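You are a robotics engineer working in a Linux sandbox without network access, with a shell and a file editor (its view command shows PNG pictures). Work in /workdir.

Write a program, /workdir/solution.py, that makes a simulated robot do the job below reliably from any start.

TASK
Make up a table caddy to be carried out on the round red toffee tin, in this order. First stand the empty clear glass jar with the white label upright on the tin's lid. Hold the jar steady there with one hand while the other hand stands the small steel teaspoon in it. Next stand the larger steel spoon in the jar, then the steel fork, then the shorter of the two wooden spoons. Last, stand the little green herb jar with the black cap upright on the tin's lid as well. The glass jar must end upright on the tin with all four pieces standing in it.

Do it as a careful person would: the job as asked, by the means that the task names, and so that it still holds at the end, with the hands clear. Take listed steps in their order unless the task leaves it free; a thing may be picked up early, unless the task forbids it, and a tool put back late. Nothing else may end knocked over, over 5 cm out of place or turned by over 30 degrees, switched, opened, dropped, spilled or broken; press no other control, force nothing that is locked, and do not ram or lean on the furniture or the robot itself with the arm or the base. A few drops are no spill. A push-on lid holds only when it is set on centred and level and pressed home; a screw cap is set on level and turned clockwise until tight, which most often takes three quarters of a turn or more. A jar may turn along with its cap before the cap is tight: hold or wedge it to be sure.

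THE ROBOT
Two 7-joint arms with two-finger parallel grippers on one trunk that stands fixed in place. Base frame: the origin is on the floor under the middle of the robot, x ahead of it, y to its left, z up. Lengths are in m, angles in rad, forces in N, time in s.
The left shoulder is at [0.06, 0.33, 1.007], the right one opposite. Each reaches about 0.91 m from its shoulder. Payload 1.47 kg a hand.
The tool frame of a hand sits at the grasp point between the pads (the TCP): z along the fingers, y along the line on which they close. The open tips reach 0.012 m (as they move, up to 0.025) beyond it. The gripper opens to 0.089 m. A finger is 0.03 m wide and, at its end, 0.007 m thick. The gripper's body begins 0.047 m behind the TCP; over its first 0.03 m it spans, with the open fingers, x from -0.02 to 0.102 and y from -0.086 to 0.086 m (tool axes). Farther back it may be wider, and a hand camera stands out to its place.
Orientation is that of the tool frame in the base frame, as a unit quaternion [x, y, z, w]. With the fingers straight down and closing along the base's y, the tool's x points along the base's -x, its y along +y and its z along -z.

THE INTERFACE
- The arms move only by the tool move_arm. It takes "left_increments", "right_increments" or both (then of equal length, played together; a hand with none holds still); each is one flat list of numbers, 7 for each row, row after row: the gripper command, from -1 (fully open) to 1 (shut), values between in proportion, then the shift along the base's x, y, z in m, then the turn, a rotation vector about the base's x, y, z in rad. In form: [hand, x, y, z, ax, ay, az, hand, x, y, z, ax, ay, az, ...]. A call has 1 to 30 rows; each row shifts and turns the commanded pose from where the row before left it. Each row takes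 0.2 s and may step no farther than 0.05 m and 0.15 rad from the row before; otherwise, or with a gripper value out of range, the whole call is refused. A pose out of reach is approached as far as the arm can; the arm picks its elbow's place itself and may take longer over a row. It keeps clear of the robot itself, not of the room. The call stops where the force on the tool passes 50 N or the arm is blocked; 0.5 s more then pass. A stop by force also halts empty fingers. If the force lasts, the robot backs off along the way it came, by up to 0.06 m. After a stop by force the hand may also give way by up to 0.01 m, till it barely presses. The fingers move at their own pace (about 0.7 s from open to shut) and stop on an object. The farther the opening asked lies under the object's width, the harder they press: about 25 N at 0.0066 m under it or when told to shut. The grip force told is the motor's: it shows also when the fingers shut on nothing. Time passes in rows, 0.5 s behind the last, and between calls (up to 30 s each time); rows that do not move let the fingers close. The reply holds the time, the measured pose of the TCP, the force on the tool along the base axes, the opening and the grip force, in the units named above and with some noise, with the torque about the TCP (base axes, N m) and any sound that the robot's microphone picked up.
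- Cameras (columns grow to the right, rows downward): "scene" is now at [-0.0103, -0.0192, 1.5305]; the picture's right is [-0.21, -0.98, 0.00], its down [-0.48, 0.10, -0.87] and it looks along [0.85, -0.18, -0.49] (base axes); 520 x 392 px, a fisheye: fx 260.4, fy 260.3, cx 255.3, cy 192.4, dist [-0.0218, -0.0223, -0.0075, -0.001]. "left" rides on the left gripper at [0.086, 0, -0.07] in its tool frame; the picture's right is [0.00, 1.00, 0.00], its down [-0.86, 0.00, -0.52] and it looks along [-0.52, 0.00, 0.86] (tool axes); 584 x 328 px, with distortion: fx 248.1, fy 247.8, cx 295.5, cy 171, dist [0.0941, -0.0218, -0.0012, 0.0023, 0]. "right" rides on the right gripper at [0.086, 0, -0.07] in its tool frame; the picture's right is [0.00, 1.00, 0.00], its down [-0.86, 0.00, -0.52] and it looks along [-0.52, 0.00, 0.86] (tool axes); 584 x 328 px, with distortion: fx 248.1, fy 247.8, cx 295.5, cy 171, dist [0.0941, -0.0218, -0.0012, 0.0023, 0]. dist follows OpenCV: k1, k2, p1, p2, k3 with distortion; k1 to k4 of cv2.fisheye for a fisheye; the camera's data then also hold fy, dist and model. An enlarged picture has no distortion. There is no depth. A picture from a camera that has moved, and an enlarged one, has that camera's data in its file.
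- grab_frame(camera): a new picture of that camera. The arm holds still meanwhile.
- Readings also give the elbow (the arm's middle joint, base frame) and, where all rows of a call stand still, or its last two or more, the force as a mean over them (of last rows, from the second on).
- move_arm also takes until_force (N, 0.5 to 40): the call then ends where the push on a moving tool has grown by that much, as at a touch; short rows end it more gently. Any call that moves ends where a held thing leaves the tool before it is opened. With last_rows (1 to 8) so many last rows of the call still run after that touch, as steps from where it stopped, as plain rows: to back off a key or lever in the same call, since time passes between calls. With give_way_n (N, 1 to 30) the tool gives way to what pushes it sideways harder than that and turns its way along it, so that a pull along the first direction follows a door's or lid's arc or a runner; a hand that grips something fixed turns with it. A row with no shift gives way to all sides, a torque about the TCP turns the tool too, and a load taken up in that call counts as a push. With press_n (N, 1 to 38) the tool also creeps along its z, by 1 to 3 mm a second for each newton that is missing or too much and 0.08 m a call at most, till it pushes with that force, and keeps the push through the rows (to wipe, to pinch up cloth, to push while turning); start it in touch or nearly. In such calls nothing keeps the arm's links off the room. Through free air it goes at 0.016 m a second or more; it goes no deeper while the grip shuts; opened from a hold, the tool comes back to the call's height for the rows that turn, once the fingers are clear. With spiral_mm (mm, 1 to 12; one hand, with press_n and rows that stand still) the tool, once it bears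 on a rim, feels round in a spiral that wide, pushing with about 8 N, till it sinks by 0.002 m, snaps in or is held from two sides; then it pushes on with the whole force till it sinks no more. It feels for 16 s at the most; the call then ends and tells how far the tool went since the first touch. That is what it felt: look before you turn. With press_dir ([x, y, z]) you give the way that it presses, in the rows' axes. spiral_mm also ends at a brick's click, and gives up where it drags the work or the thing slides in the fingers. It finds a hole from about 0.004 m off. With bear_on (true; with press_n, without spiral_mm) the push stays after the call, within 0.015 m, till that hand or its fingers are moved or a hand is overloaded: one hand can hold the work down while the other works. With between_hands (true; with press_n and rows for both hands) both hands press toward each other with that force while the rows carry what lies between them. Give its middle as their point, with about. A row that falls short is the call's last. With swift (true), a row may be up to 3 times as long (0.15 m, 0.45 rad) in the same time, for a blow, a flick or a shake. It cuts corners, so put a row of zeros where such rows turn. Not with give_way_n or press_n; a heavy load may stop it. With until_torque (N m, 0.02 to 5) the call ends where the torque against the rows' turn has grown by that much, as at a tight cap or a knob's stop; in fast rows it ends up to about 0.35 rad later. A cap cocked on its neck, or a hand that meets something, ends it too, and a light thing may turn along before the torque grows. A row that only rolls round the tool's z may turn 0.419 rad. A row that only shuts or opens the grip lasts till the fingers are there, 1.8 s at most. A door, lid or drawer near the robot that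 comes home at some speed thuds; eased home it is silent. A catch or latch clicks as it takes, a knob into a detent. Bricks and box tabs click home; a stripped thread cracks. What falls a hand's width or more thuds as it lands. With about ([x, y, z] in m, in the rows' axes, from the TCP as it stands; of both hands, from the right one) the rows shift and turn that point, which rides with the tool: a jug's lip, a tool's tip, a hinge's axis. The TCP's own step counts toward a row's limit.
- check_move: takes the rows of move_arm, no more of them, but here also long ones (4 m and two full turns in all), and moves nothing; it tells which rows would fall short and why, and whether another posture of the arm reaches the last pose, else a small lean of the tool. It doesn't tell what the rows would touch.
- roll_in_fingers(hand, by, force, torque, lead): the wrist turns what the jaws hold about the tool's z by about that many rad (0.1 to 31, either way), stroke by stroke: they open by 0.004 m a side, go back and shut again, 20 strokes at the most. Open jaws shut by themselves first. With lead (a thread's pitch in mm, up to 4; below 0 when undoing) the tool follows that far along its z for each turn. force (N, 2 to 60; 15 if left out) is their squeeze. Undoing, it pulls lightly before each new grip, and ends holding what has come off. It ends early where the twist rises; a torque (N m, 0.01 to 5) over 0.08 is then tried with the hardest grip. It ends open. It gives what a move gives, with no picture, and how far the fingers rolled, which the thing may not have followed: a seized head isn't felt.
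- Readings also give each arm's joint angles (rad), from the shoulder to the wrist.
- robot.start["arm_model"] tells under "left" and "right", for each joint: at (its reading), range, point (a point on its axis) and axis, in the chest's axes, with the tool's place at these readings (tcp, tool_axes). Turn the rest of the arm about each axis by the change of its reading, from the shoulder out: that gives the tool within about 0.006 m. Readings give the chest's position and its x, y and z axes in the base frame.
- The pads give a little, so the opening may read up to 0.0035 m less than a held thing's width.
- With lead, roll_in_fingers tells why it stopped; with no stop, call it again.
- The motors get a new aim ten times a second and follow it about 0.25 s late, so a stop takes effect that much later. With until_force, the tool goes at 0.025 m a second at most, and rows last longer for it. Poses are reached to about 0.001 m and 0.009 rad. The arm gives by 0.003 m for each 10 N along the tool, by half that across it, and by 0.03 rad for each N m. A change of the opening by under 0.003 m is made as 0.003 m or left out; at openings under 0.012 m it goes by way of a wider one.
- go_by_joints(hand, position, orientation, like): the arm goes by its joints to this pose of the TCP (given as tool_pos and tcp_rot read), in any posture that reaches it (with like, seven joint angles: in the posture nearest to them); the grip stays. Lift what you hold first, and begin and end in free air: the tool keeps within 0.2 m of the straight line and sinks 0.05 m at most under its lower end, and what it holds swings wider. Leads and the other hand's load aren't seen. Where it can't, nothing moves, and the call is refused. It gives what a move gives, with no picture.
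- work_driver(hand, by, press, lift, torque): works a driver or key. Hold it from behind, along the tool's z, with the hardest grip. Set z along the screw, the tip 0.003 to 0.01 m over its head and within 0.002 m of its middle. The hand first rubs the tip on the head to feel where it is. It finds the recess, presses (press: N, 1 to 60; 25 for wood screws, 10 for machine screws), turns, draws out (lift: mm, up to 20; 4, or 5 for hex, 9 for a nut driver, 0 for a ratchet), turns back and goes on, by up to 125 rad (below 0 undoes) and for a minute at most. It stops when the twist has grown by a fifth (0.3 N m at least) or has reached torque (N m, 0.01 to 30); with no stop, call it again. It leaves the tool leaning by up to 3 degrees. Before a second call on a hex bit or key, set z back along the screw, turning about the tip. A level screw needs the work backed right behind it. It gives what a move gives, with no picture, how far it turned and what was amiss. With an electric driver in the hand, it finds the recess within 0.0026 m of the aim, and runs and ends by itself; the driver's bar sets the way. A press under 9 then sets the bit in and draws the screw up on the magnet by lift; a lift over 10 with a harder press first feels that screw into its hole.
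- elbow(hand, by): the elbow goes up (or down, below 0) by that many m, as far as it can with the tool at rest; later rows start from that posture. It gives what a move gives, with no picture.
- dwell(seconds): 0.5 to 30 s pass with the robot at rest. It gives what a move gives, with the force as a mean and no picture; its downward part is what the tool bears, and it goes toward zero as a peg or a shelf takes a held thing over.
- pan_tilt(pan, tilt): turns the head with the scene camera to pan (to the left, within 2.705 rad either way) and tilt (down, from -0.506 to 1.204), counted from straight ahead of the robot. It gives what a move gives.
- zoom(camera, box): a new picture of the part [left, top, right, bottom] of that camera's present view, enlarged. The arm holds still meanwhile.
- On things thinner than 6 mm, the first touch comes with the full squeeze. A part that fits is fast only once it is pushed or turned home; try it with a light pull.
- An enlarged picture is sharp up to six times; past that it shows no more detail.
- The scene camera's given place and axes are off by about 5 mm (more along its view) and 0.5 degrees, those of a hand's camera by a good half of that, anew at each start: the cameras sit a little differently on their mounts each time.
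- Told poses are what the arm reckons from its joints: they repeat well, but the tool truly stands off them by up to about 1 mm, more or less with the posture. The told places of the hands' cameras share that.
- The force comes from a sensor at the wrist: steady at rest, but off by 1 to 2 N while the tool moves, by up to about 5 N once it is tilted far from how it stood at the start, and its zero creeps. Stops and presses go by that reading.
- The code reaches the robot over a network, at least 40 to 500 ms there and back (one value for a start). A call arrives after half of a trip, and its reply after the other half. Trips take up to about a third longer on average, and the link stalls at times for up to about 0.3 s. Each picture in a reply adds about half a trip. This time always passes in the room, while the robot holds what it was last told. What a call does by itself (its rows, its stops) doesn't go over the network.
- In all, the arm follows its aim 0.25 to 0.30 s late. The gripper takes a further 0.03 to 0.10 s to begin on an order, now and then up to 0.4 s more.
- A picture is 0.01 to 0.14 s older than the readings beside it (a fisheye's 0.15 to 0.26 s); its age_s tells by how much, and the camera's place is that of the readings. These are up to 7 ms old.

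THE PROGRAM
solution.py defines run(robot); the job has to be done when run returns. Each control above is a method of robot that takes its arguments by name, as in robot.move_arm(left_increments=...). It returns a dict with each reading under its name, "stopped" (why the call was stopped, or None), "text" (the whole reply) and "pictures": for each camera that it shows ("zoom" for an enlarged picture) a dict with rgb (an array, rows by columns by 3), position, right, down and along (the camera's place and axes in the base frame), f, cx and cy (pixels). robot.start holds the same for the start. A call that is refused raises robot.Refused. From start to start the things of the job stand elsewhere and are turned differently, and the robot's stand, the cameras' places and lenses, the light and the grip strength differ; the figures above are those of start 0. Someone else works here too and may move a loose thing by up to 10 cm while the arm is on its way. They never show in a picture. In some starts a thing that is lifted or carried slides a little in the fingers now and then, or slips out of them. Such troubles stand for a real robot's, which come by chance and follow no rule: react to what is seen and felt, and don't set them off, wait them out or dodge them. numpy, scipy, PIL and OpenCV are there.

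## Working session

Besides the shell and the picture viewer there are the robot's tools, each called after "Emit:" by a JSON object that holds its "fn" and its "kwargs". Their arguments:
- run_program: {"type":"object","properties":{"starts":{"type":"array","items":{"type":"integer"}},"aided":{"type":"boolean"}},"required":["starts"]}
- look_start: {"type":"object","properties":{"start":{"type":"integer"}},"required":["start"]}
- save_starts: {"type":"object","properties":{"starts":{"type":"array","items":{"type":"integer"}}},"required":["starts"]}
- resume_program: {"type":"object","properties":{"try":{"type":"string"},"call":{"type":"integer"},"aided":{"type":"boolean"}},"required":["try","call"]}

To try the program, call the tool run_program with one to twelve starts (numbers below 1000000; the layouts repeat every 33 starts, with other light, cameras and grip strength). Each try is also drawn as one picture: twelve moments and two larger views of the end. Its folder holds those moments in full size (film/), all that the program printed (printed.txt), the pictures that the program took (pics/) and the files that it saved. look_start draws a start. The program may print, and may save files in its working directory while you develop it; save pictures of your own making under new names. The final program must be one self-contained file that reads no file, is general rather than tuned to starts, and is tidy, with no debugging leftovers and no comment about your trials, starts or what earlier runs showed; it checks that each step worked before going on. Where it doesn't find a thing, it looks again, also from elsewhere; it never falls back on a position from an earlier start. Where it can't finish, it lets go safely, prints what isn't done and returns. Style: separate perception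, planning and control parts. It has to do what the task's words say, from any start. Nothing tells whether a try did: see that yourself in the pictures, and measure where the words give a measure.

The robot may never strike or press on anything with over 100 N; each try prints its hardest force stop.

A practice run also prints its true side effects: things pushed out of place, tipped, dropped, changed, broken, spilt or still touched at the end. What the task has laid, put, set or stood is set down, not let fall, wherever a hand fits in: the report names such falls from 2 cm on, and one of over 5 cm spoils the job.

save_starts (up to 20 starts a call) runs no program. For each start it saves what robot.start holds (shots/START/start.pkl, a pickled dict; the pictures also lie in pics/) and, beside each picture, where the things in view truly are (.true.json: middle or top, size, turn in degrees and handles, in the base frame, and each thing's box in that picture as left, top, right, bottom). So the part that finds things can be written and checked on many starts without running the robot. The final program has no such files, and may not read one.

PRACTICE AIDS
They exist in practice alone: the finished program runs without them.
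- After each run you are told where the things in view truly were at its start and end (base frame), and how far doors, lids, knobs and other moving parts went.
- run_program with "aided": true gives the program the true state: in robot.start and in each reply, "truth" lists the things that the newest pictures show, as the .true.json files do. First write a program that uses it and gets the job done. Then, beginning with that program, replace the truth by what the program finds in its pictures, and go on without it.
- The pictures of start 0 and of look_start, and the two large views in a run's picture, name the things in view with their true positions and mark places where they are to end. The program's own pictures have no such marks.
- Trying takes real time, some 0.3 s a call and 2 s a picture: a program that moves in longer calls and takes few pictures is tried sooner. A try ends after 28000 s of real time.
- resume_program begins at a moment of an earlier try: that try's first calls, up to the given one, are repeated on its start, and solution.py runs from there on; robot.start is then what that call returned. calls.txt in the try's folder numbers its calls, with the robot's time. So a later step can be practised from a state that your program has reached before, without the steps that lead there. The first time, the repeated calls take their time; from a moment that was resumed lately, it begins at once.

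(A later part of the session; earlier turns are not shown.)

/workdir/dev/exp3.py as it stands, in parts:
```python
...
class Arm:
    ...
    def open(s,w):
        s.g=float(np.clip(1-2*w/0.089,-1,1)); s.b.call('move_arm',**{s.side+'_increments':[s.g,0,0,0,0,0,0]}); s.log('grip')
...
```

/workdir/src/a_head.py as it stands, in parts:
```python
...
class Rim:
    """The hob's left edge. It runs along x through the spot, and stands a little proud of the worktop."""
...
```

```bash
cd /workdir; cat src/c_plan.py
```

```text
# ======================================================================================
# Planning
# ======================================================================================

FULL_OPENING = 0.089
PINCH_OPENING = 0.030
ROW_STEP, ROW_TURN = 0.035, 0.125
LOOK_DOWN = 0.545         # the lean at which a hand's camera looks straight down
CAMERA = np.array([0.086, 0.0, -0.07])
STAND_LEAN = deg(76)      # a pinched piece then hangs 14 degrees off the vertical
PALM = -0.046             # the hand's body begins here, along the tool's z
TRAVEL = WORKTOP + 0.205  # at this height the hand passes over all that stands on the worktop
CARRY_GAP = 0.04          # a jar is carried this far over what it crosses, as it may slide in the fingers
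SAFE_GAP = 0.012          # more room than this round the hand counts for nothing


def finger_reach(opening):
    """How far the finger tips stand beyond the TCP."""
    return float(np.interp(opening, [0.0, 0.035, 0.06, FULL_OPENING], [0.025, 0.025, 0.0215, 0.012]))


@lru_cache(maxsize=None)
def hand_points(opening):
    """Points on the outside of the hand and wrist, in the tool frame."""
    half, tip = opening / 2, finger_reach(opening)
    joint = np.array([half + 0.018, tip - 0.041])
    knuckle = np.array([np.interp(opening, [0.0, 0.023, FULL_OPENING], [0.056, 0.066, 0.088]),
                        np.interp(opening, [0.0, 0.023, FULL_OPENING], [-0.040, -0.045, -0.068])])
    points = []
    for side in (-1, 1):
        for x in (-0.015, 0.0, 0.015):
            points += [(x, side * (half + out), tip - back)
                       for out, back in ((0.0, 0.0), (0.007, 0.0), (0.012, 0.014), (0.012, 0.028), (0.018, 0.041))]
        for x, share in product((-0.007, 0.007), (0.25, 0.5, 0.75, 1.0)):
            y, z = joint + share * (knuckle - joint)
            points.append((x, side * y, z))
        for z, depth in ((-0.047, 0.020), (-0.07, 0.025), (-0.095, 0.030), (-0.13, 0.037)):
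            points += [(side * depth, y, z) for y in np.linspace(-0.052, 0.052, 5)]
        points += [(x, side * 0.015, z) for x, z in ((0.068, -0.064), (0.094, -0.048), (0.108, -0.072), (0.083, -0.090),
                                                     (0.06, -0.12), (-0.054, -0.078), (-0.054, -0.13))]
    for z, angle in product((-0.16, -0.2, -0.25, -0.29), np.arange(8) * np.pi / 4):
        points.append((0.046 * np.cos(angle), 0.046 * np.sin(angle), z))
    return np.array(points)


def steps_along(route, step=ROW_STEP, turn=ROW_TURN):
    """The poses, one for each row, that lead from the route's first pose through the others."""
    poses = []
    for a, b in zip(route, route[1:]):
        rows = max(np.linalg.norm(b.point - a.point) / step, np.hypot(b.azimuth - a.azimuth, b.lean - a.lean) / turn)
        count = int(np.ceil(rows))
        poses += [Pose(a.point + t * (b.point - a.point), a.azimuth + t * (b.azimuth - a.azimuth),
                       a.lean + t * (b.lean - a.lean)) for t in np.arange(1, count + 1) / max(count, 1)]
    return poses or route[-1:]


def route_room(route, opening, posts, load=()):
    """The least room that the hand and its load (points of the tool frame) have along a route."""
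    local = np.vstack([hand_points(opening), np.reshape(load, (-1, 3))])
    return room_round([pose.to_base(local) for pose in [route[0]] + steps_along(route, 0.02)], posts)


class Chain:
    """The arm's joints. The robot follows rows by the least joint motion, and so does this."""

    def __init__(self, start, side):
        model = start["arm_model"][side]
        origin, frame = np.array(start["chest position"]), np.array(start["chest axes"]).T
        self.zero, self.limits = np.array(model["at"]), np.array(model["range"])
        self.pivots = np.array(model["point"]) @ frame.T + origin
        self.axes = np.array(model["axis"]) @ frame.T
        self.axes /= np.linalg.norm(self.axes, axis=1, keepdims=True)
        self.tcp = frame @ model["tcp"] + origin
        self.tool = Rotation.from_matrix(frame @ np.array(model["tool_axes"]).T).as_matrix()

    def forward(self, joints):
        """The TCP, the tool's axes and the Jacobian."""
        turned, shift, pivots, axes = np.eye(3), np.zeros(3), [], []
        turns = Rotation.from_rotvec(self.axes * (joints - self.zero)[:, None]).as_matrix()
        for pivot, axis, turn in zip(self.pivots, self.axes, turns):
            pivots.append(turned @ pivot + shift)
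            axes.append(turned @ axis)
            shift = shift + turned @ (pivot - turn @ pivot)
            turned = turned @ turn
        tcp, axes = turned @ self.tcp + shift, np.array(axes)
        return tcp, turned @ self.tool, np.vstack([np.cross(axes, tcp - np.array(pivots)).T, axes.T])

    def solve(self, joints, pose, rounds=12):
        """The nearest joint angles that reach the pose, or None."""
        joints, wanted = np.array(joints, float), pose.axes
        for _ in range(rounds):
            tcp, axes, jacobian = self.forward(joints)
            error = np.r_[pose.point - tcp, turn_between(axes, wanted)]
            if np.linalg.norm(error) < 5e-4:
                return joints
            for _ in range(2):
                change = jacobian.T @ np.linalg.solve(jacobian @ jacobian.T + 1e-5 * np.eye(6), error)
                at_stop = np.where(change > 0, joints >= self.limits[:, 1], joints <= self.limits[:, 0])
                if not at_stop.any():
                    break
                jacobian = jacobian * ~at_stop
            joints = np.clip(joints + change * min(1.0, 0.4 / np.abs(change).max()), *self.limits.T)
        return None

    def follow(self, joints, route):
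        """The joint angles at the route's end, or None if it leads out of reach, folds the elbow
        to its stop or spins a joint."""
        for pose in steps_along(route):
            before, joints = joints, self.solve(joints, pose)
            if (joints is None or joints[3] > self.limits[3, 1] - 0.06
                    or (np.abs(joints - before) > [1.0, 1.0, 1.0, 0.45, 0.45, 0.45, 0.45]).any()):
                return None
        return joints


@dataclass(frozen=True, eq=False)
class Plan:
    """The way to a grip (high over it, hovering, the grip itself) and the way on with the load."""
    reach: list
    carry: list
    merit: float = 0.0
    pinch: "Pinch" = None


def first_followable(arm, plans):
    """The best of the plans that the arm can follow from where it is."""
    for plan in sorted(plans, key=lambda plan: -plan.merit):
        if arm.chain.follow(arm.joints, [arm.pose] + plan.reach + plan.carry) is not None:
            return plan
    return None


def windings(azimuth):
    azimuth = nearest_angle(azimuth, 0.0)
    return [a for a in (azimuth, azimuth - 2 * np.pi, azimuth + 2 * np.pi) if abs(a) < deg(197)]


def camera_over(point, height, azimuth=0.0):
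    """The pose from which the hand's camera looks straight down on a point."""
    return Pose(np.zeros(3), azimuth, LOOK_DOWN).placing(CAMERA, point + height * UP)


def plan_look(arm, spot, height, posts):
    """The way to where the hand's camera looks down on a spot from that height, or higher if need be."""
    plans, azimuth = [], nearest_angle(0.0, arm.pose.azimuth)
    for rise in np.arange(0.0, 0.13, 0.02):
        pose = camera_over(at_height(spot, height + rise), 0.0, azimuth)
        for way in ([pose], [arm.pose.at(max(pose.point[2], arm.pose.point[2])), pose]):
            room = route_room([arm.pose, *way], FULL_OPENING, posts)
            if room > 0.004:
                plans.append(Plan(way, [], min(room, 0.02) - 0.1 * rise - 0.001 * len(way)))
    return first_followable(arm, plans)


def contents_posts(glass, kinds):
    """The room that pieces may take up above the jar's mouth, whichever way they lean."""
    longest = max((kind.length for kind in kinds), default=0.0)
    return [post(glass.on_axis(0.88 * along - 0.02), 0.47 * along - 0.022, 0.025)
            for along in np.arange(longest, 0.14, -0.025)]


def glass_seat(tin):
    """The glass jar stands a little to the left and back, which leaves room for the herb jar."""
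    return at_height(tin.spot + 0.028 * heading(deg(65)), LID)


def herb_seat(tin, glass, sign):
    """Across the lid from the glass jar, on the side of the arm that brings it if there is room."""
    seats = [at_height(tin.spot + out * heading(angle), LID) for out in (0.057, 0.066) for angle in deg(np.arange(0, 360, 5))]
    return max(seats, key=lambda seat: min(apart(seat, glass.spot), 0.08) - 0.5 * apart(seat, tin.spot)
               + 0.02 * (seat - tin.spot) @ heading(sign * deg(115)))


def roomiest_way(start, end, opening, posts, load):
    """A way between two poses, straight or round one corner, and the room that it has."""
    line = end.point - start.point
    aside = np.cross(UP, line) / max(np.linalg.norm(line), 1e-6)
    best = [start, end], min(route_room([start, end], opening, posts, load), SAFE_GAP)
    for swerve, share in product((-0.04, 0.04, -0.08, 0.08), (0.3, 0.6)):
        if best[1] < SAFE_GAP:
            way = [start, replace(start, point=start.point + share * line + swerve * aside), end]
            room = min(route_room(way, opening, posts, load), SAFE_GAP)
            best = (way, room) if room > best[1] + 0.002 else best
    return best


def jar_opening(shape):
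    return min(2 * shape.radius + 0.028, FULL_OPENING)


def jar_grips(jar):
    """Grips across the jar's body, with the way down to each. An upright jar is taken from the
    side, as low as the palm allows. A fallen one is taken from above, the camera toward its top."""
    shape, grips = jar.shape, []
    if jar.fallen:
        for azimuth, lean, share in product(windings(jar.yaw), deg([-20, -10, 0, 10]), (0.45, 0.55, 0.65, 0.72)):
            depth = max(shape.radius, finger_reach(2 * shape.radius) + 0.008)
            grips.append(Pose(at_height(jar.on_axis(share * shape.height), jar.spot[2] + depth + 0.006), azimuth, lean))
    else:
        step = np.pi / 2 if shape.power > 2 else np.pi / 9
        azimuths = [a for a in nearest_angle(jar.yaw, 0.0, step) + step * np.arange(-6, 7) if abs(a) < deg(125)]
        for azimuth, lean in product(azimuths, deg([72, 62, 50, 36])):
            options = [Pose(jar.on_axis(height) - 0.007 * heading(azimuth), azimuth, lean)
                       for height in np.arange(0.47, 0.85, 0.03) * shape.height]
            grips += [grip for grip in options if grip.to_tool(jar.hull())[:, 2].min() > PALM][:1]
    top = jar.hull()[:, 2].max()
    return [[grip.at(max(top + 0.03, LID + 0.03)), grip] for grip in grips]


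def over_seat(grip, jar, seat, azimuth):
    """The pose in which the gripped jar hangs upright, a little over the seat."""
    bearing = Pose(np.zeros(3), azimuth, grip.lean + (np.pi / 2 if jar.fallen else 0.0))
    return bearing.placing(grip.to_tool(jar.foot), seat + CARRY_GAP * UP)


def plan_jar(arm, jar, seat, bearings, posts, tried):
    """Grip a jar and carry it to over its seat, where the hand is to have one of the bearings.
    Grips like those that were tried count for less."""
    shape, opening, rated = jar.shape, jar_opening(jar.shape), []
    for reach in jar_grips(jar):
        grip = reach[-1]
        room = route_room(reach, opening, posts)
        # What stands at the back of the worktop is not known, so the hand should hardly reach past the jar there.
        overhang = grip.to_base(hand_points(opening))[:, 0].max() - max(jar.hull()[:, 0].max(), seat[0] + 0.12)
        security = 0.0 if jar.fallen else 0.25 * (jar.spot[2] + 0.47 * shape.height - grip.point[2])
        poise = -0.02 * max(grip.lean + deg(10), 0.0) if jar.fallen else 0.004 * grip.lean
        swing = min(abs(grip.azimuth - bearing) for bearing in bearings)
        repeats = sum(abs(grip.azimuth - other.azimuth) < 0.1 for other in tried)
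        if room > -0.002:
            rated.append((min(3 * room - 0.012, room, SAFE_GAP) - 0.3 * max(overhang, 0.0)
                          + security + poise - 0.003 * swing - 0.002 * repeats, reach))
    for _, (hover, grip) in sorted(rated, key=lambda entry: -entry[0]):
        plans, load = [], grip.to_tool(jar.hull())
        lifted = grip.moved((max(seat[2] - jar.spot[2], 0.0) + CARRY_GAP + 0.02 * jar.fallen) * UP)
        for bearing in bearings:
            over = over_seat(grip, jar, seat, bearing)
            near = over.moved(-0.03 * heading(bearing))
            way, room = roomiest_way(lifted, near, 2 * shape.radius, posts, load)
            if room > 0.002:
                plans.append(Plan([hover.at(max(hover.point[2], TRAVEL)), hover, grip], [*way, over],
                                  room - 0.004 * abs(bearing - grip.azimuth)))
        plan = first_followable(arm, plans)
        if plan:
            return plan
    return None


def plan_steadying(arm, glass):
    """Come in level from the arm's own side and take the jar low, so that its mouth stays free."""
    plans = []
    azimuth = nearest_angle(glass.yaw, -arm.sign * deg(75), np.pi / 2)
    for lean in deg([85, 80]):
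        grip = Pose(glass.spot + 0.047 * UP - 0.006 * heading(azimuth), azimuth, lean)
        back = grip.moved(-0.07 * heading(azimuth))
        plans.append(Plan([back.moved(0.08 * UP - 0.06 * heading(azimuth)), back, grip], [], lean))
    return first_followable(arm, plans)


@dataclass(frozen=True)
class Pinch:
    """How the finger tips meet a lying piece: where along it, how far the hand leans (which lifts
    its camera over a neighbour) and how far it is turned off the piece's line."""
    along: float
    lean: float = 0.0
    turn: float = 0.0

    def pose(self, piece, near=None):
        """The hand's pose with the finger tips on the surface, wound like the azimuth given."""
        azimuth = piece.yaw + np.pi + self.turn
        bearing = Pose(np.zeros(3), azimuth if near is None else nearest_angle(azimuth, near), self.lean)
        tip = np.array([0.0, 0.0, finger_reach(0.0)])
        return bearing.placing(tip, at_height(piece.spine(self.along), piece.spot[2] + 0.015 * abs(np.sin(self.lean))))

    def reach(self, piece, near=None):
        grip = self.pose(piece, near)
        return [grip.at(max(grip.point[2] + 0.085, LID + 0.035)), grip]

    def held_spine(self, piece):
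        """The piece's middle line in the tool frame, foot first."""
        return self.pose(piece).to_tool(piece.spine(np.linspace(0.0, piece.kind.length, 9)))


def hanging(spine, azimuth, foot):
    """The pose in which a piece (its spine given in the tool frame) hangs with its foot there."""
    upward = spine[-1] - spine[0]
    lean = np.clip(STAND_LEAN + np.arctan2(upward[2] - 0.01, upward[0]), deg(-15), deg(81))
    return Pose(np.zeros(3), azimuth, lean).placing(spine[0], foot)


def carrying_ways(grip, glass, azimuth, spine):
    """Ways from a pinch to where the piece hangs over the jar, each with a cost. While the hand
    turns, the piece stays low and well in from the worktop's edge."""
    over = hanging(spine, azimuth, glass.on_axis(GLASS.height + 0.042))
    side = -np.sign(azimuth)
    place = glass.spot + [0.01, side * np.clip(side * (grip.point[1] - glass.spot[1]), 0.21, 0.3), 0.0]
    for height, share in product((0.09, 0.13, 0.18), (0.85, 0.5, 1.0)):
        lifted = grip.moved(height * UP)
        turning = [Pose(at_height(place, lifted.point[2]), grip.azimuth + part * (azimuth - grip.azimuth), grip.lean)
                   for part in (0.2, share)]
        yield 0.03 * height + 0.002 * abs(share - 0.85), [lifted, *turning, over.moved(-0.07 * heading(azimuth)), over]


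def entry_poses(glass, azimuth, spine, aside=0.0):
    """The way down into the jar. The foot goes down on the hand's side, so that the piece comes
    to lean away from the hand, clear of the next one."""
    axis = glass.spot + aside * heading(azimuth + np.pi / 2)
    return [hanging(spine, azimuth, axis - back * heading(azimuth) + height * UP)
            for back, height in ((0.004, GLASS.height + 0.022), (0.013, 0.06), (0.019, 0.0), (0.019, -0.025))]


def plan_piece(arm, piece, glass, posts, least_room, tried):
    """Pinch the handle from above, the camera on the side away from the foot, and turn the hand
    nearly level, so that the piece hangs foot down over the jar. Pinches that were tried come last."""
    pinches = []
    for (rank, along), lean in product(enumerate(piece.kind.grips), (0.0, 0.15, 0.3, -0.2, -0.4)):
        pinch = Pinch(along, lean)
        room = route_room(pinch.reach(piece), PINCH_OPENING, posts)
        if room >= least_room:
            pinches.append((min(room, SAFE_GAP) - 0.003 * rank - 0.02 * abs(lean) - 0.002 * tried.count(pinch), pinch))
    for _, pinch in sorted(pinches, key=lambda entry: -entry[0]):
        plans, spine, load = [], pinch.held_spine(piece), pinch.pose(piece).to_tool(piece.hull())
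        for azimuth, swing in product(windings(pinch.pose(piece).azimuth), deg([62, 72])):
            hover, grip = pinch.reach(piece, azimuth)
            high = grip.at(max(TRAVEL, hover.point[2]))
            coming = route_room([arm.pose, high], PINCH_OPENING, posts)
            for cost, carry in carrying_ways(grip, glass, -arm.sign * swing, spine):
                rooms = [coming, *(route_room(leg, 0.01, posts, load) for leg in (carry[:3], carry[2:4]))]
                merit = np.minimum(rooms, SAFE_GAP).sum() - cost - 0.01 * swing - 0.0005 * abs(azimuth - carry[-1].azimuth)
                plans.append(Plan([high, hover, grip], carry, merit, pinch))
        plan = first_followable(arm, plans)
        if plan:
            return plan
    return None


def useful_shifts(piece, posts, is_free):
    """Shifts of a piece over open worktop after which there is room to pinch it, best first. It may
    brush other pieces on the way, but nothing that stands."""
    kind, shifts = piece.kind, []
    spine = piece.spine(np.linspace(0.0, kind.length, 12))
    spine_now_free = spine[is_free(spine)]
    standing = [entry for entry in posts if entry[4] > piece.spot[2] + 0.03]
    least = min(0.012, room_round(spine, standing) - 0.002)
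    hands = [Pinch(along, lean).pose(piece).to_base(hand_points(PINCH_OPENING))
             for along, lean in product(kind.grips[:2], (0.0, 0.15))]
    for distance, direction in product(np.arange(0.02, 0.17, 0.015), np.arange(24) * np.pi / 12):
        shift = distance * heading(piece.yaw + direction)
        steps = np.linspace(0.0, 1.0, 9)[1:, None, None] * shift
        if is_free(np.reshape(spine_now_free + steps, (-1, 3))).all() and room_round(spine + steps, standing) > least:
            room = max(room_round(hand + shift, posts) for hand in hands)
            brushing = np.mean(clearances(spine + steps, posts) < 0.004)
            if room > 0.007:
                shifts.append((min(room, 0.025) - (0.12 + 2 * brushing) * distance - 0.004 * abs(np.sin(direction)), shift))
    return sorted(shifts, key=lambda entry: -entry[0])


def plan_slide(arm, piece, posts, is_free):
    """Where there is no room for a pinch: press a finger tip on the piece and slide it into the open."""
    shifts = useful_shifts(piece, posts, is_free)
    for some, lean in product((shifts[:4], shifts[4:40:6]), (0.0, -0.25, 0.3)):
        plans = []
        for (merit, shift), share, turn in product(some, (0.45, 0.55, 0.35, 0.68), np.arange(8) * np.pi / 4):
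            touch = Pinch(share * piece.kind.length, lean, turn)
            for azimuth in windings(touch.pose(piece).azimuth):
                hover, press = touch.reach(piece, azimuth)
                press = press.moved(0.008 * UP)
                reach = [hover.at(max(TRAVEL, hover.point[2])), hover, press]
                carry = [press.moved(shift), hover.moved(shift)]
                room = route_room(reach + carry, 0.0, posts)
                if room > 0.002:
                    plans.append(Plan(reach, carry, merit + min(room, SAFE_GAP) - 0.02 * abs(share - 0.45)
                                      - 0.001 * abs(azimuth) - 0.003 * abs(np.sin(2 * turn)), touch))
        plan = first_followable(arm, plans)
        if plan:
            return plan
    return None


def plan_return(arm):
    """The way from free air to the rest pose: outward first, and round the wrist's dead centre."""
    pose, rest = arm.pose, arm.rest
    out = replace(pose, point=rest.point + [0.07, -arm.sign * 0.08, 0.03])
    halfway = replace(pose, point=(pose.point + out.point) / 2)
    ways = [[halfway, rest], [halfway, replace(out, lean=rest.lean), rest]]
    return next((way for way in ways if arm.chain.follow(arm.joints, [pose, *way]) is not None), [out])
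```

```bash
cd /workdir; cat src/e_job.py; cat dev/build.sh; cat dev/fake.py
```

```text
# ======================================================================================
# The job
# ======================================================================================

STEPS = (GLASS, *KINDS, HERB)
TRIES_A_STEP, MOST_ROUNDS = 10, 45
LOOK_HEIGHT = WORKTOP + 0.36
NEAR_LOOKOUTS = ((0.66, -0.15), (0.52, -0.16), (0.5, 0.22))
FAR_LOOKOUTS = ((0.68, -0.34), (0.48, -0.38), (0.42, -0.12), (0.5, 0.02), (0.48, 0.36))


class Caddy:
    """Each round looks at the worktop afresh and takes the first step that is not done."""

    def __init__(self, robot):
        self.link = Link(robot)
        self.left, self.right = Arm(self.link, "left"), Arm(self.link, "right")
        self.sight = Sight(self.link)
        self.things = {}          # where each thing was last seen, by its shape or kind
        self.seen = set()         # those that were seen in this round
        self.in_jar = []          # the pieces that stand in the jar
        self.lid_view = None      # the head's view of the lid at the beginning of the round
        self.carried = None       # the piece that was picked up in the last round
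        self.signs = set()        # what speaks for its being in the jar
        self.tries = []           # the step of each round
        self.holds = {step: [] for step in STEPS}       # the grips that have been tried
        self.in_vain = []         # the sightings of pieces on which the fingers have come to nothing
        self.slid = set()         # the pieces that have been slid into the open

    # ---------------------------------------------------------------- what is known

    def others(self, what):
        return [thing for other, thing in self.things.items() if other is not what]

    def standing(self, but=None):
        """What has been seen in this round, other than cutlery."""
        return [thing for thing in self.others(but) if not isinstance(thing, Piece) and thing.what in self.seen]

    def posts(self, without=None):
        """All known things but one as obstacles; for a piece, those that stand out over where it lies."""
        level = self.things[without].spot[2] if isinstance(without, Kind) else WORKTOP
        posts = [entry for thing in self.others(without) for entry in thing.posts() if entry[4] > level]
        return posts + (contents_posts(self.things[GLASS], self.in_jar) if self.in_jar else [])

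    def note(self, thing):
        if thing is not None:
            self.things[thing.what] = thing
            self.seen.add(thing.what)

    def note_moved(self, kind, shift=0.0):
        """The fingers have had the piece, so the sighting was true, and it will lie somewhere new."""
        self.things[kind] = replace(shifted(self.things[kind], shift), is_new=True)
        self.in_vain.clear()

    def is_done(self, step):
        if isinstance(step, Kind):
            return step in self.in_jar
        if not {TIN, step} <= self.seen or not stands_on(self.things[step], self.things[TIN]):
            return False
        return step is HERB or bool(self.in_jar) or apart(self.things[GLASS].spot, glass_seat(self.things[TIN])) < 0.016

    def arms_for(self, spot):
        """The arm on that side of the tin, and the other one."""
        middle = self.things[TIN].spot[1] if TIN in self.things else 0.0
        return (self.left, self.right) if spot[1] > middle + 0.04 else (self.right, self.left)

    def planned(self, purpose, planner, arm, *arguments):
        """A plan from where the arm is, or else from its rest posture."""
        plan = planner(arm, *arguments)
        if plan is None and not arm.is_parked:
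            arm.park()
            plan = planner(arm, *arguments)
        if plan is None:
            raise NoWay(f"there is no way to {purpose}")
        return plan

    # ---------------------------------------------------------------- looking

    def survey(self):
        """Take stock with the head while both hands are out of the way."""
        self.sight.scan()
        self.seen, last_lid_view = set(), self.lid_view
        self.make_out(TIN)
        if not self.find(TIN):
            raise Setback("the toffee tin is not to be seen")
        self.clear_hands()
        self.note(find_rim(self.sight.head_views[0]))
        self.lid_view = self.sight.look_at_lid(self.things[TIN])
        for shape in (SALT, HERB, GLASS):
            self.make_out(shape, fallen=shape is HERB and shape in self.tries)
        carried, self.carried = self.carried, None
        if carried and newly_in_jar(self.lid_view.against(last_lid_view), carried, self.things[GLASS]) > 0.42:
            self.add_sign(carried, "shows in the jar")

    def make_out(self, shape, fallen=False):
        """Note a vessel if this round's pictures show it. If it has not moved, its place is known better already."""
        known, vessel = self.things.get(shape), self.sight.vessel(shape, self.standing(shape), fallen)
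        self.note(known if known and vessel and agree(known, vessel, 0.005) else vessel)

    def add_sign(self, kind, sign):
        """A piece counts as standing in the jar once two things speak for it."""
        self.signs.add(sign)
        if len(self.signs) >= 2:
            self.in_jar.append(kind)
            self.things.pop(kind, None)
            self.signs = set()

    def go_over(self, arm, spot, height):
        """Bring the hand's camera to over a spot, with the other hand out of the way."""
        (self.left if arm is self.right else self.right).park()
        arm.set_opening(FULL_OPENING)
        arm.go(*self.planned("look from above", plan_look, arm, spot, height, self.posts()).reach)

    def look_from(self, lookouts):
        """Tells whether any of them was in reach."""
        count = len(self.sight.hand_views)
        for spot in lookouts:
            arm, _ = self.arms_for(spot)
            with suppress(NoWay):
                self.go_over(arm, spot, LOOK_HEIGHT)
                self.sight.look_with(arm)
        return len(self.sight.hand_views) > count

    def make_out_pieces(self, wanted, anywhere):
        """Note the pieces that this round's pictures show. The wanted one is believed only after a look from above it."""
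        lying, vessels = {kind: self.things.get(kind) for kind in KINDS if kind not in self.in_jar}, self.standing()
        for _ in range(3):
            fits = self.sight.pieces(wanted, lying, vessels, anywhere, self.in_vain)
            rating, piece = fits.get(wanted, best_of([]))
            if rating < 0.0 or self.sight.has_been_over(piece.spot) or not self.look_from([piece.spot]):
                break
        for fit in fits.values():
            if self.sight.bears_out(fit, vessels):
                self.note(fit.thing)

    def find(self, what):
        """Look with the hands' cameras: where the thing was last seen, then from ever more lookouts.
        The more sightings have come to nothing, the more widely it looks before it believes another."""
        last = [self.things[what].spot] if what in self.things else []
        doubts = min(sum(piece.kind is what for piece in self.in_vain), 2)
        for stage, lookouts in enumerate((last, NEAR_LOOKOUTS, FAR_LOOKOUTS)):
            if what in self.seen or not len(lookouts):
                continue
            self.look_from(lookouts)
            if isinstance(what, Shape):
                self.make_out(what, fallen=what is not TIN and (stage == 2 or what in self.tries))
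            if stage >= doubts and (isinstance(what, Kind) or not any(kind in self.things for kind in KINDS)):
                self.make_out_pieces(what, anywhere=stage > 0)
        return what in self.seen

    def look_closely(self, arm, what, from_above=False):
        """The thing as the hand's camera sees it now, close to where it was."""
        thing = self.sight.close_look(arm, self.things[what], self.standing(what), from_above)
        if thing is None:
            raise Setback(f"the {what.name} is not where it was seen")
        return thing

    def look_down_on(self, arm, shape):
        jar = self.things[shape]
        self.go_over(arm, jar.spot, max(jar.hull()[:, 2].max() + 0.2, LOOK_HEIGHT))
        self.note(self.look_closely(arm, shape, from_above=True))

    def check_tin(self, *arms):
        """An arm may hide the tin from the head, so its own camera looks too."""
        tin = self.things[TIN]
        if any(has_moved(view, tin) for view in [self.sight.close_up(tin.on_axis(0.1), 0.17), *map(self.sight.hand_view, arms)]):
            raise Setback("the tin has moved")

    def check_glass(self, within):
        """Follow the jar on the lid if it has shifted by no more than that."""
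        known = self.things[GLASS]
        before, now = refined(self.lid_view, known).thing, self.sight.on_lid_now(known, (self.left, self.right))
        shift = np.inf if now is None else min(apart(now.spot, known.spot), apart(now.spot, before.spot))
        if shift > within:
            raise Setback("the glass jar has moved")
        if shift > 0.007:
            self.note(now)

    def align_head(self):
        """Let a hand see the tin too, and take its word for where that is."""
        tin = self.things[TIN]
        self.go_over(self.right, tin.spot, LOOK_HEIGHT)
        truly = self.look_closely(self.right, TIN)
        self.right.park()
        self.check_tin()
        self.sight.align_head(tin.on_axis(TIN.height), truly.on_axis(TIN.height))
        self.note(truly)

    # ---------------------------------------------------------------- the jars

    def correction(self, arm, shape):
        """How far a last look on the way in moves the grip. The glass jar all but fills the jaws, and
        its place is known better from above, so for it that look only tells whether it is still there."""
        shift = self.look_closely(arm, shape).spot - self.things[shape].spot
        return shift * (shape is not GLASS)

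    def stand_jar(self, arm, shape, seat, bearings):
        """Grip the jar, bring it to over its seat and lower it till it meets the lid."""
        if self.things[shape].period:
            self.look_down_on(arm, shape)
        plan = self.planned(f"the {shape.name}", plan_jar, arm, self.things[shape], seat, bearings,
                            self.posts(shape), self.holds[shape])
        high, hover, grip = plan.reach
        self.holds[shape].append(grip)
        arm.set_opening(jar_opening(shape))
        arm.go(high)
        arm.go(hover, step=0.02)
        shift = self.correction(arm, shape)
        arm.clear_height = hover.point[2] + 0.015
        arm.creep(hover.moved(shift), grip.moved(shift))
        arm.take(2 * shape.radius - 0.005, 2 * shape.radius + 0.004, shape.name)
        arm.go(arm.pose.moved(0.015 * UP), plan.carry[0].moved(shift), *plan.carry[1:-2], step=0.022)
        arm.way_out = -0.07 * heading(plan.carry[-1].azimuth) if shape is HERB else None
        arm.go(*plan.carry[-2:], step=0.022)
        self.check_tin(arm)
        if not arm.feel(arm.pose.moved(-(CARRY_GAP + 0.012) * UP), force=4.0):
            raise Setback(f"the {shape.name} did not meet the lid")
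        arm.let_go()
        arm.clear_height = LID + shape.height + 0.045
        self.things[shape] = Vessel(shape, seat, arm.pose.azimuth)

    def stand_glass(self):
        arm, _ = self.arms_for(self.things[GLASS].spot)
        self.stand_jar(arm, GLASS, glass_seat(self.things[TIN]), -arm.sign * deg([0, 12, 24, 85, 100]))

    def stand_herb(self):
        arm, _ = self.arms_for(self.things[HERB].spot)
        glass = self.things[GLASS]
        seat = herb_seat(self.things[TIN], glass, arm.sign)
        self.stand_jar(arm, HERB, seat, azimuth_of(glass.spot - seat) + deg([0, 15, -15]))

    # ---------------------------------------------------------------- the cutlery

    def steady_glass(self, arm):
        high, back, grip = self.planned("steady the glass jar", plan_steadying, arm, self.things[GLASS]).reach
        arm.go(high)
        arm.raise_elbow()
        arm.go(back)
        self.sight.look_at_lid(self.things[TIN])
        self.check_glass(0.007)
        arm.way_out = -0.09 * heading(grip.azimuth)
        arm.creep(grip)
        arm.take(2 * GLASS.radius - 0.005, 2 * GLASS.radius + 0.004, GLASS.name)

    def hover_over(self, arm, kind, plan):
        """Go to over the piece, look at it once more, and give the hover and grip poses for it."""
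        arm.set_opening(PINCH_OPENING)
        arm.go(plan.reach[0])
        arm.creep(plan.reach[1])
        self.note(self.look_closely(arm, kind))
        return plan.pinch.reach(self.things[kind], arm.pose.azimuth)

    def slide_into_the_open(self, arm, kind):
        is_free = self.sight.open_worktop(self.standing())
        plan = self.planned(f"the {kind.name}", plan_slide, arm, self.things[kind], self.posts(kind), is_free)
        hover, press = self.hover_over(arm, kind, plan)
        arm.set_opening(0.0)
        if not arm.feel(hover, press.moved(-0.004 * UP)) or arm.pose.point[2] > press.point[2] + 0.022:
            raise Setback(f"the finger did not come down on the {kind.name}")
        shift = plan.carry[0].point - plan.reach[-1].point
        arm.move(arm.pose.moved(shift), step=0.008, press_n=4.0)
        self.note_moved(kind, shift)

    def pick_up_piece(self, arm, kind, plan):
        hover, grip = self.hover_over(arm, kind, plan)
        self.holds[kind].append(plan.pinch)
        arm.feel(hover, grip.moved(-0.006 * UP))
        if arm.pose.point[2] > grip.point[2] + 0.01:
            raise Setback(f"the fingers did not get down beside the {kind.name}")
        arm.take(EMPTY_GAP, 0.016, kind.name)
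        self.note_moved(kind)
        self.carried, self.signs = kind, set()
        arm.go(arm.pose.moved(0.015 * UP), arm.pose.at(plan.carry[0].point[2]), step=0.02)
        return plan.pinch.held_spine(self.things[kind])

    def fetch_teaspoon(self, arm, other, plan):
        """The other hand takes hold of the jar first, unless it would be in the way of the pinch."""
        self.look_down_on(other, GLASS)
        other.park()
        way = plan.carry[1:]
        if apart(plan.reach[-1].point, self.things[GLASS].spot) > 0.13:
            self.steady_glass(other)
        spine = self.pick_up_piece(arm, TEASPOON, plan)
        if not other.trail:
            arm.go(*way[:2])
            self.steady_glass(other)
            way = way[2:]
        arm.go(*way)
        return spine

    def measure_held_piece(self, arm, kind, spine):
        """Learn from the head's view how the piece now sits in the fingers."""
        before = self.sight.lid_view
        rating, spine = fit_held(self.sight.look_at_lid(self.things[TIN]).against(before), arm.pose, kind, spine)
        if rating < 0.4:
            raise Setback(f"the {kind.name} is not to be seen in the fingers")
        return spine

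    def lower_into_jar(self, arm, kind, spine):
        """Feel down to the jar's floor, at another place if something is in the way."""
        azimuth = arm.pose.azimuth
        for aside in (0.0, 0.01, -0.01):
            entry = entry_poses(self.things[GLASS], azimuth, spine, aside)
            arm.go(entry[0], step=0.015)
            arm.way_out = -0.05 * heading(azimuth) + 0.02 * UP
            arm.feel(*entry[1:])
            if arm.pose.to_base(spine[0])[2] < LID + 0.03:
                return
        raise Setback(f"the {kind.name} did not go down to the jar's floor")

    def stand_piece(self, kind):
        self.in_vain.append(self.things[kind])
        arm, other = self.arms_for(self.things[kind].spot)
        other.park()
        if kind is TEASPOON:
            arm.park()
        try:
            plan = self.planned(f"the {kind.name}", plan_piece, arm, self.things[kind], self.things[GLASS],
                                self.posts(kind), 0.001 if kind in self.slid else 0.005, self.holds[kind])
        except NoWay:
            self.slid.add(kind)
            self.slide_into_the_open(arm, kind)
            return
        if kind is TEASPOON:
            spine = self.fetch_teaspoon(arm, other, plan)
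        else:
            spine = self.pick_up_piece(arm, kind, plan)
            arm.go(*plan.carry[1:])
        spine = self.measure_held_piece(arm, kind, spine)
        if kind is not TEASPOON:
            self.check_glass(0.025)
        self.lower_into_jar(arm, kind, spine)
        arm.let_go()
        self.add_sign(kind, "was let go on the jar's floor")

    # ---------------------------------------------------------------- the whole

    def clear_hands(self):
        """The hand that steadies the jar lets go last."""
        for arm in sorted((self.left, self.right), key=lambda arm: len(arm.trail) == 1):
            arm.park()

    def take_step(self, step):
        if isinstance(step, Kind) and not self.find(step):
            self.add_sign(step, "lies nowhere")
            if not self.is_done(step):
                raise Setback(f"the {step.name} is not to be seen")
        elif isinstance(step, Kind):
            self.stand_piece(step)
        elif step not in self.seen:
            raise Setback(f"the {step.name} is not to be seen")
        elif step is GLASS:
            self.stand_glass()
        else:
            self.stand_herb()

    def play_round(self):
        """Tells whether there is more to be done, and hope of doing it."""
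        self.clear_hands()
        self.survey()
        if self.sight.head_error is None:
            self.align_head()
            return True
        self.find(GLASS)
        self.find(HERB)
        step = next((step for step in STEPS if not self.is_done(step)), None)
        upset = step is GLASS and GLASS in self.seen and self.in_jar
        if step is None or upset or self.tries.count(step) >= TRIES_A_STEP:
            return False
        self.tries.append(step)
        self.take_step(step)
        return True

    def make(self):
        self.sight.turn_head()
        for _ in range(MOST_ROUNDS):
            try:
                if not self.play_round():
                    break
            except Setback as setback:
                print(f"Setback: {setback}.")
        with suppress(Setback):
            self.clear_hands()
        undone = [step.name for step in STEPS if not self.is_done(step)]
        print(f"Not in place: {', '.join(undone)}." if undone else "The caddy is made up.")


def run(robot):
    Caddy(robot).make()
#!/bin/bash
cd /workdir
see=$(ls src/b_*.py)
case $1 in
 aid) cat src/a_head.py $see dev/aid.py src/c_plan.py src/d_control.py src/e_job.py dev/logger.py > solution.py;;
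 exp) cat src/a_head.py $see dev/aid.py src/c_plan.py src/d_control.py src/e_job.py $2 dev/logger.py > solution.py;;
 real) cat src/a_head.py $see src/c_plan.py src/d_control.py src/e_job.py $2 dev/logger.py > solution.py;;
 log) cat src/a_head.py $see src/c_plan.py src/d_control.py src/e_job.py dev/logger.py > solution.py;;
 final) cat src/a_head.py $see src/c_plan.py src/d_control.py src/e_job.py > solution.py;;
esac
python3 -m py_compile solution.py && cp solution.py dev/sol.py
"""kinematic stand-in for the robot: checks planning on all layouts offline"""
import sys,time
from common import *
import sol
from sol import *
from data import true
class Fake:
    class Refused(Exception): pass
    def __init__(s,n):
        s.start=start(n); s.T=truth(n)
        salt=np.array(s.T['short wooden spoon']['centre'])-[0.39,0.2,0.916]; s.off=salt
        s.T['salt canister']={'name':'salt canister','centre':(np.array([0.678,-0.062,0.981])+salt).tolist(),'yaw':0,'foot_top_z':[0.91,1.05]}
        s.start['truth']=list(s.T.values())
def setup(n):
    F=Fake(n); c=Caddy(F); S=c.sight
    for a in (c.left,c.right): a.pose=a.rest; c.link.readings[a.side+'_joint angles']=a.rest_joints
    c.things={w:true(dict(T=F.T),w) for w in (TIN,SALT,*STEPS)}
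    def is_free(P):
        x,y=(P-F.off)[:,:2].T; return (x>0.37)&(y>-0.215)&(y<0.45)&(x<np.where(y<-0.12,0.76,0.57))
    S.is_free=is_free; return F,c,S
def at(c,a,pose):
    q=a.chain.follow(a.rest_joints,[a.rest,pose]); a.pose=pose; c.link.readings[a.side+'_joint angles']=q
D=np.degrees
def plans(n):
    F,c,S=setup(n); T=c.things; out=[]; R=c.right
    o=F.off; pot=[post(np.array([0.85,-0.175,0.91])+o,0.058,0.18),post(np.array([0.745,-0.047,0.91])+o,0.04,0.128)]+[post(np.array([0.81,-0.146,0.91])+o+t*heading(deg(-114)),0.008,0.3) for t in np.linspace(-0.034,0.034,7)]
    seat=glass_seat(T[TIN]); t0=time.time(); at(c,R,camera_over(T[GLASS].spot,0.36))
    p=plan_jar(R,T[GLASS],seat,deg([0,12,24,85,100]),c.posts(GLASS),[])
    if p: g=p.reach[-1]; out.append('gl %.0f>%.0f l%.0f h%.0f r%.0f pot%.0f v%d'%(D(g.azimuth),D(p.carry[-1].azimuth),D(g.lean),(g.point[2]-0.91)*1e3,1e3*route_room(p.reach,FULL_OPENING,c.posts(GLASS)),1e3*route_room(p.reach+p.carry,FULL_OPENING,pot),len(p.carry)))
    else: out.append('glass NONE')
    T[GLASS]=Vessel(GLASS,seat,p.carry[-1].azimuth if p else 0); at(c,R,R.rest)
    if not plan_steadying(c.left,T[GLASS]): out.append('NOHOLD')
    for k in KINDS:
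        pc=T[k]; a=c.arms_for(pc.spot)[0]; at(c,a,a.rest); lk=plan_look(a,pc.spot,LOOK_HEIGHT,c.posts())
        if lk is None: out.append('NOLOOK')
        elif lk.merit<0.018: out.append('look%.0f'%(1e3*lk.reach[-1].point[2]))
        if k is not TEASPOON and lk: at(c,a,lk.reach[-1])
        p=plan_piece(a,pc,T[GLASS],c.posts(k),0.005,[]); txt=k.name[:2]
        if p is None:
            sl=plan_slide(a,pc,c.posts(k),S.is_free)
            if sl:
                sh=sl.carry[0].point-sl.reach[-1].point; pc=T[k]=shifted(pc,sh); txt+='>%.0f,%.0f'%(sh[0]*1e3,sh[1]*1e3); p=plan_piece(a,pc,T[GLASS],c.posts(k),0.001,[])
            else: txt+=' NOSLIDE'
        out.append(txt+(' NONE' if p is None else '%s m%.0f h%.0f a%.0f>%.0f>%.0f'%(' L%.0f'%(100*p.pinch.lean) if p.pinch.lean else '',p.merit*1e3+12,(p.carry[0].point[2]-p.reach[-1].point[2])*100,*D([p.carry[i].azimuth for i in (0,2,4)]))))
        del T[k]; c.in_jar.append(k)
    at(c,R,R.rest); seat=herb_seat(T[TIN],T[GLASS],-1)
    p=plan_jar(R,T[HERB],seat,azimuth_of(T[GLASS].spot-seat)+deg([0,15,-15]),c.posts(HERB),[])
    out.append('he '+('NONE' if p is None else '%.0f>%.0f l%.0f h%.0f m%.0f'%(D(p.reach[-1].azimuth),D(p.carry[-1].azimuth),D(p.carry[-1].lean),(p.reach[-1].point[2]-0.91)*1e3,p.merit*1e3)))
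    print(n,'|'.join(out),'%.0fs'%(time.time()-t0))
if __name__=='__main__':
    for n in (map(int,sys.argv[1:]) if sys.argv[1:] else range(33)): plans(n)
```

```bash
cd /workdir/dev; python3 - <<'E'
import re
s=open('fake.py').read()
s=s.replace("    S.is_free=is_free; return F,c,S","    c.things[Rim.what]=Rim(np.array([0.6,-0.242+F.off[1],0.91]))\n    S.is_free=is_free; return F,c,S")
open('fake.py','w').write(s)
E
(python3 fake.py $(seq 0 16) > /tmp/f1.txt &  python3 fake.py $(seq 17 32) > /tmp/f2.txt; wait); cat /tmp/f1.txt /tmp/f2.txt | cut -c1-220
```

```text
0 gl 6>12 l72 h57 r14 pot53 v4|te>80,0 m33 h9 a180>80>62|sp m33 h9 a90>-39>-62|fo m25 h9 a90>-39>-62|sh m23 h9 a-90>-66>-62|he 81>80 l72 h46 m12 5s
1 gl 82>85 l72 h57 r40 pot4 v4|te>80,0 m33 h9 a180>80>62|sp m34 h9 a-87>-66>-62|fo m25 h9 a90>-39>-62|sh m23 h9 a-90>-66>-62|he 70>65 l72 h46 m12 5s
2 gl 71>85 l72 h57 r31 pot52 v3|te>80,0 m33 h9 a180>80>62|sp m33 h9 a90>-39>-62|fo m25 h9 a90>-39>-62|sh m23 h9 a-90>-66>-62|he 80>80 l72 h46 m12 5s
3 gl 82>85 l72 h57 r40 pot4 v4|te>77,-22 m33 h9 a179>80>62|sp m33 h9 a90>-39>-62|fo m25 h9 a90>-39>-62|sh m23 h9 a-90>-66>-62|he 68>65 l72 h46 m12 6s
4 gl 21>24 l50 h78 r35 pot62 v4|te L30 m34 h9 a156>76>62|sp m33 h9 a90>-39>-62|fo m25 h9 a90>-39>-62|sh m23 h9 a-90>-66>-62|he 81>80 l72 h46 m12 4s
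5 gl 67>85 l72 h57 r38 pot60 v3|te>95,0 m33 h9 a180>80>62|sp m33 h9 a90>-39>-62|fo m25 h9 a90>-39>-62|sh m23 h9 a-90>-66>-62|he 70>65 l72 h46 m12 5s
6 gl 21>24 l50 h78 r32 pot76 v3|te>80,0 m33 h9 a180>80>62|sp m33 h9 a90>-39>-62|fo m25 h9 a90>-39>-62|sh m23 h9 a-90>-66>-62|he 76>80 l72 h46 m12 5s
7 gl 34>24 l50 h78 r32 pot74 v3|te m33 h13 a-5>52>62|sp m33 h9 a90>-39>-62|fo m25 h9 a90>-39>-62|sh m23 h9 a-90>-66>-62|he 78>80 l72 h46 m12 4s
8 gl 40>24 l62 h71 r48 pot64 v3|te>80,0 m33 h9 a180>80>62|sp m33 h9 a90>-39>-62|fo m26 h9 a-90>-66>-62|sh m23 h9 a-90>-66>-62|he 66>65 l72 h46 m12 5s
9 gl 13>12 l62 h71 r22 pot62 v4|te>140,0 m33 h9 a180>80>62|sp m33 h9 a90>-39>-62|fo m25 h9 a90>-39>-62|sh m23 h9 a-90>-66>-62|he 88>80 l72 h46 m11 6s
10 gl 81>85 l72 h57 r29 pot48 v4|te>80,0 m33 h9 a180>80>62|sp m33 h9 a90>-39>-62|fo m25 h9 a90>-39>-62|sh m23 h9 a-90>-66>-62|he 73>80 l72 h46 m12 5s
11 gl 29>24 l50 h78 r37 pot68 v3|te>140,0 m33 h9 a180>80>62|sp m33 h9 a90>-39>-62|fo m25 h9 a90>-39>-62|sh m23 h9 a-90>-66>-62|he 81>80 l72 h46 m12 7s
12 gl 83>85 l72 h57 r33 pot31 v4|te>80,0 m33 h9 a180>80>62|sp m33 h9 a90>-39>-62|fo m25 h9 a90>-39>-62|sh m23 h9 a-90>-66>-62|he 74>80 l72 h46 m12 6s
13 gl 88>85 l72 h57 r29 pot22 v4|te>80,0 m33 h9 a180>80>62|sp m33 h9 a90>-39>-62|fo m25 h9 a90>-39>-62|sh m23 h9 a-90>-66>-62|he 77>80 l72 h46 m12 5s
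14 gl 69>85 l72 h57 r27 pot50 v4|te>80,0 m33 h9 a180>80>62|sp m34 h9 a-86>-66>-62|fo m25 h9 a90>-39>-62|sh m23 h9 a-90>-66>-62|he 71>65 l72 h46 m12 5s
15 gl 10>12 l50 h78 r17 pot42 v4|te m33 h13 a23>56>62|sp L30 m34 h9 a-81>-65>-62|fo m25 h9 a90>-39>-62|sh m23 h9 a-90>-66>-62|he 82>80 l72 h46 m12 3s
16 gl 82>85 l72 h57 r40 pot4 v4|te>80,0 m33 h9 a180>80>62|sp m33 h9 a90>-39>-62|fo m25 h9 a92>-39>-62|sh m23 h9 a-90>-66>-62|he 75>80 l72 h46 m12 5s
17 gl -16>0 l62 h71 r14 pot62 v3|te>80,0 m33 h9 a180>80>62|sp m33 h9 a90>-39>-62|fo m25 h9 a90>-39>-62|sh m23 h9 a-90>-66>-62|he 89>80 l72 h46 m11 5s
18 gl 82>85 l72 h57 r37 pot4 v4|te m34 h9 a3>53>62|sp m33 h9 a90>-39>-62|fo m25 h9 a90>-39>-62|sh m23 h9 a-90>-66>-62|he 68>65 l72 h46 m12 2s
19 gl 17>12 l72 h57 r16 pot47 v4|te>80,0 m33 h9 a180>80>62|sp m33 h9 a90>-39>-62|fo m25 h9 a90>-39>-62|sh m23 h9 a-90>-66>-62|he 51>50 l72 h46 m12 5s
20 gl 73>85 l72 h57 r33 pot34 v4|te>80,0 m33 h9 a180>80>62|sp m33 h9 a90>-39>-62|fo m25 h9 a90>-39>-62|sh m23 h9 a-90>-66>-62|he 63>65 l72 h46 m12 5s
21 gl 4>0 l50 h78 r35 pot66 v3|te>80,0 m33 h9 a180>80>62|sp m33 h9 a90>-39>-62|fo m26 h9 a-98>-67>-62|sh m23 h9 a-90>-66>-62|he 68>65 l72 h46 m12 5s
22 gl 82>85 l72 h57 r40 pot4 v4|te m34 h9 a-8>51>62|sp m33 h9 a90>-39>-62|fo m25 h9 a90>-39>-62|sh m23 h9 a-90>-66>-62|he 74>80 l72 h46 m12 3s
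23 gl 6>12 l50 h78 r21 pot53 v4|te>80,0 m33 h9 a180>80>62|sp m33 h9 a90>-39>-62|fo m25 h9 a90>-39>-62|sh m23 h9 a-90>-66>-62|he 77>80 l72 h46 m12 5s
24 gl 30>24 l50 h78 r37 pot71 v3|te m34 h9 a6>54>62|sp m33 h9 a90>-39>-62|fo m25 h9 a90>-39>-62|sh m23 h9 a-90>-66>-62|he 71>65 l72 h46 m12 3s
25 gl 35>24 l62 h71 r42 pot70 v3|te>80,0 m33 h9 a180>80>62|sp m33 h9 a90>-39>-62|fo m25 h9 a90>-39>-62|sh m23 h9 a-90>-66>-62|he 82>80 l72 h46 m12 6s
26 gl 87>85 l72 h57 r28 pot22 v4|te>37,34 L15 m32 h13 a-32>48>62|sp m33 h9 a90>-39>-62|fo m25 h9 a90>-39>-62|sh m23 h9 a-90>-66>-62|he 85>80 l72 h46 m12 5s
27 gl 82>85 l72 h57 r40 pot4 v4|te m34 h9 a-7>52>62|sp m33 h9 a90>-39>-62|fo m25 h9 a93>-39>-62|sh m23 h9 a-90>-66>-62|he 66>65 l72 h46 m12 2s
28 gl 82>85 l72 h57 r40 pot4 v4|te m34 h9 a10>54>62|sp m33 h9 a90>-39>-62|fo L30 m20 h13 a-98>-67>-62|sh m23 h9 a-90>-66>-62|he 82>80 l72 h46 m12 2s
29 gl 87>85 l72 h57 r28 pot36 v4|te>110,-2 m34 h9 a164>77>62|sp m33 h9 a90>-39>-62|fo m25 h9 a90>-39>-62|sh m23 h9 a-90>-66>-62|he 96>80 l72 h46 m11 5s
30 gl 23>24 l50 h78 r33 pot61 v4|te>80,0 m33 h9 a180>80>62|sp m33 h9 a90>-39>-62|fo L30 m20 h18 a-94>-67>-62|sh m23 h9 a-90>-66>-62|he 49>50 l72 h46 m12 6s
31 gl 82>85 l72 h57 r40 pot4 v4|te m34 h9 a9>54>62|sp m33 h9 a90>-39>-62|fo m25 h9 a90>-39>-62|sh m23 h9 a-90>-66>-62|he 76>80 l72 h46 m12 2s
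32 gl 41>24 l72 h57 r26 pot67 v3|te>80,0 m33 h9 a180>80>62|sp m33 h9 a88>-40>-62|fo m25 h9 a90>-39>-62|sh m23 h9 a-90>-66>-62|he 55>50 l72 h46 m12 5s
```

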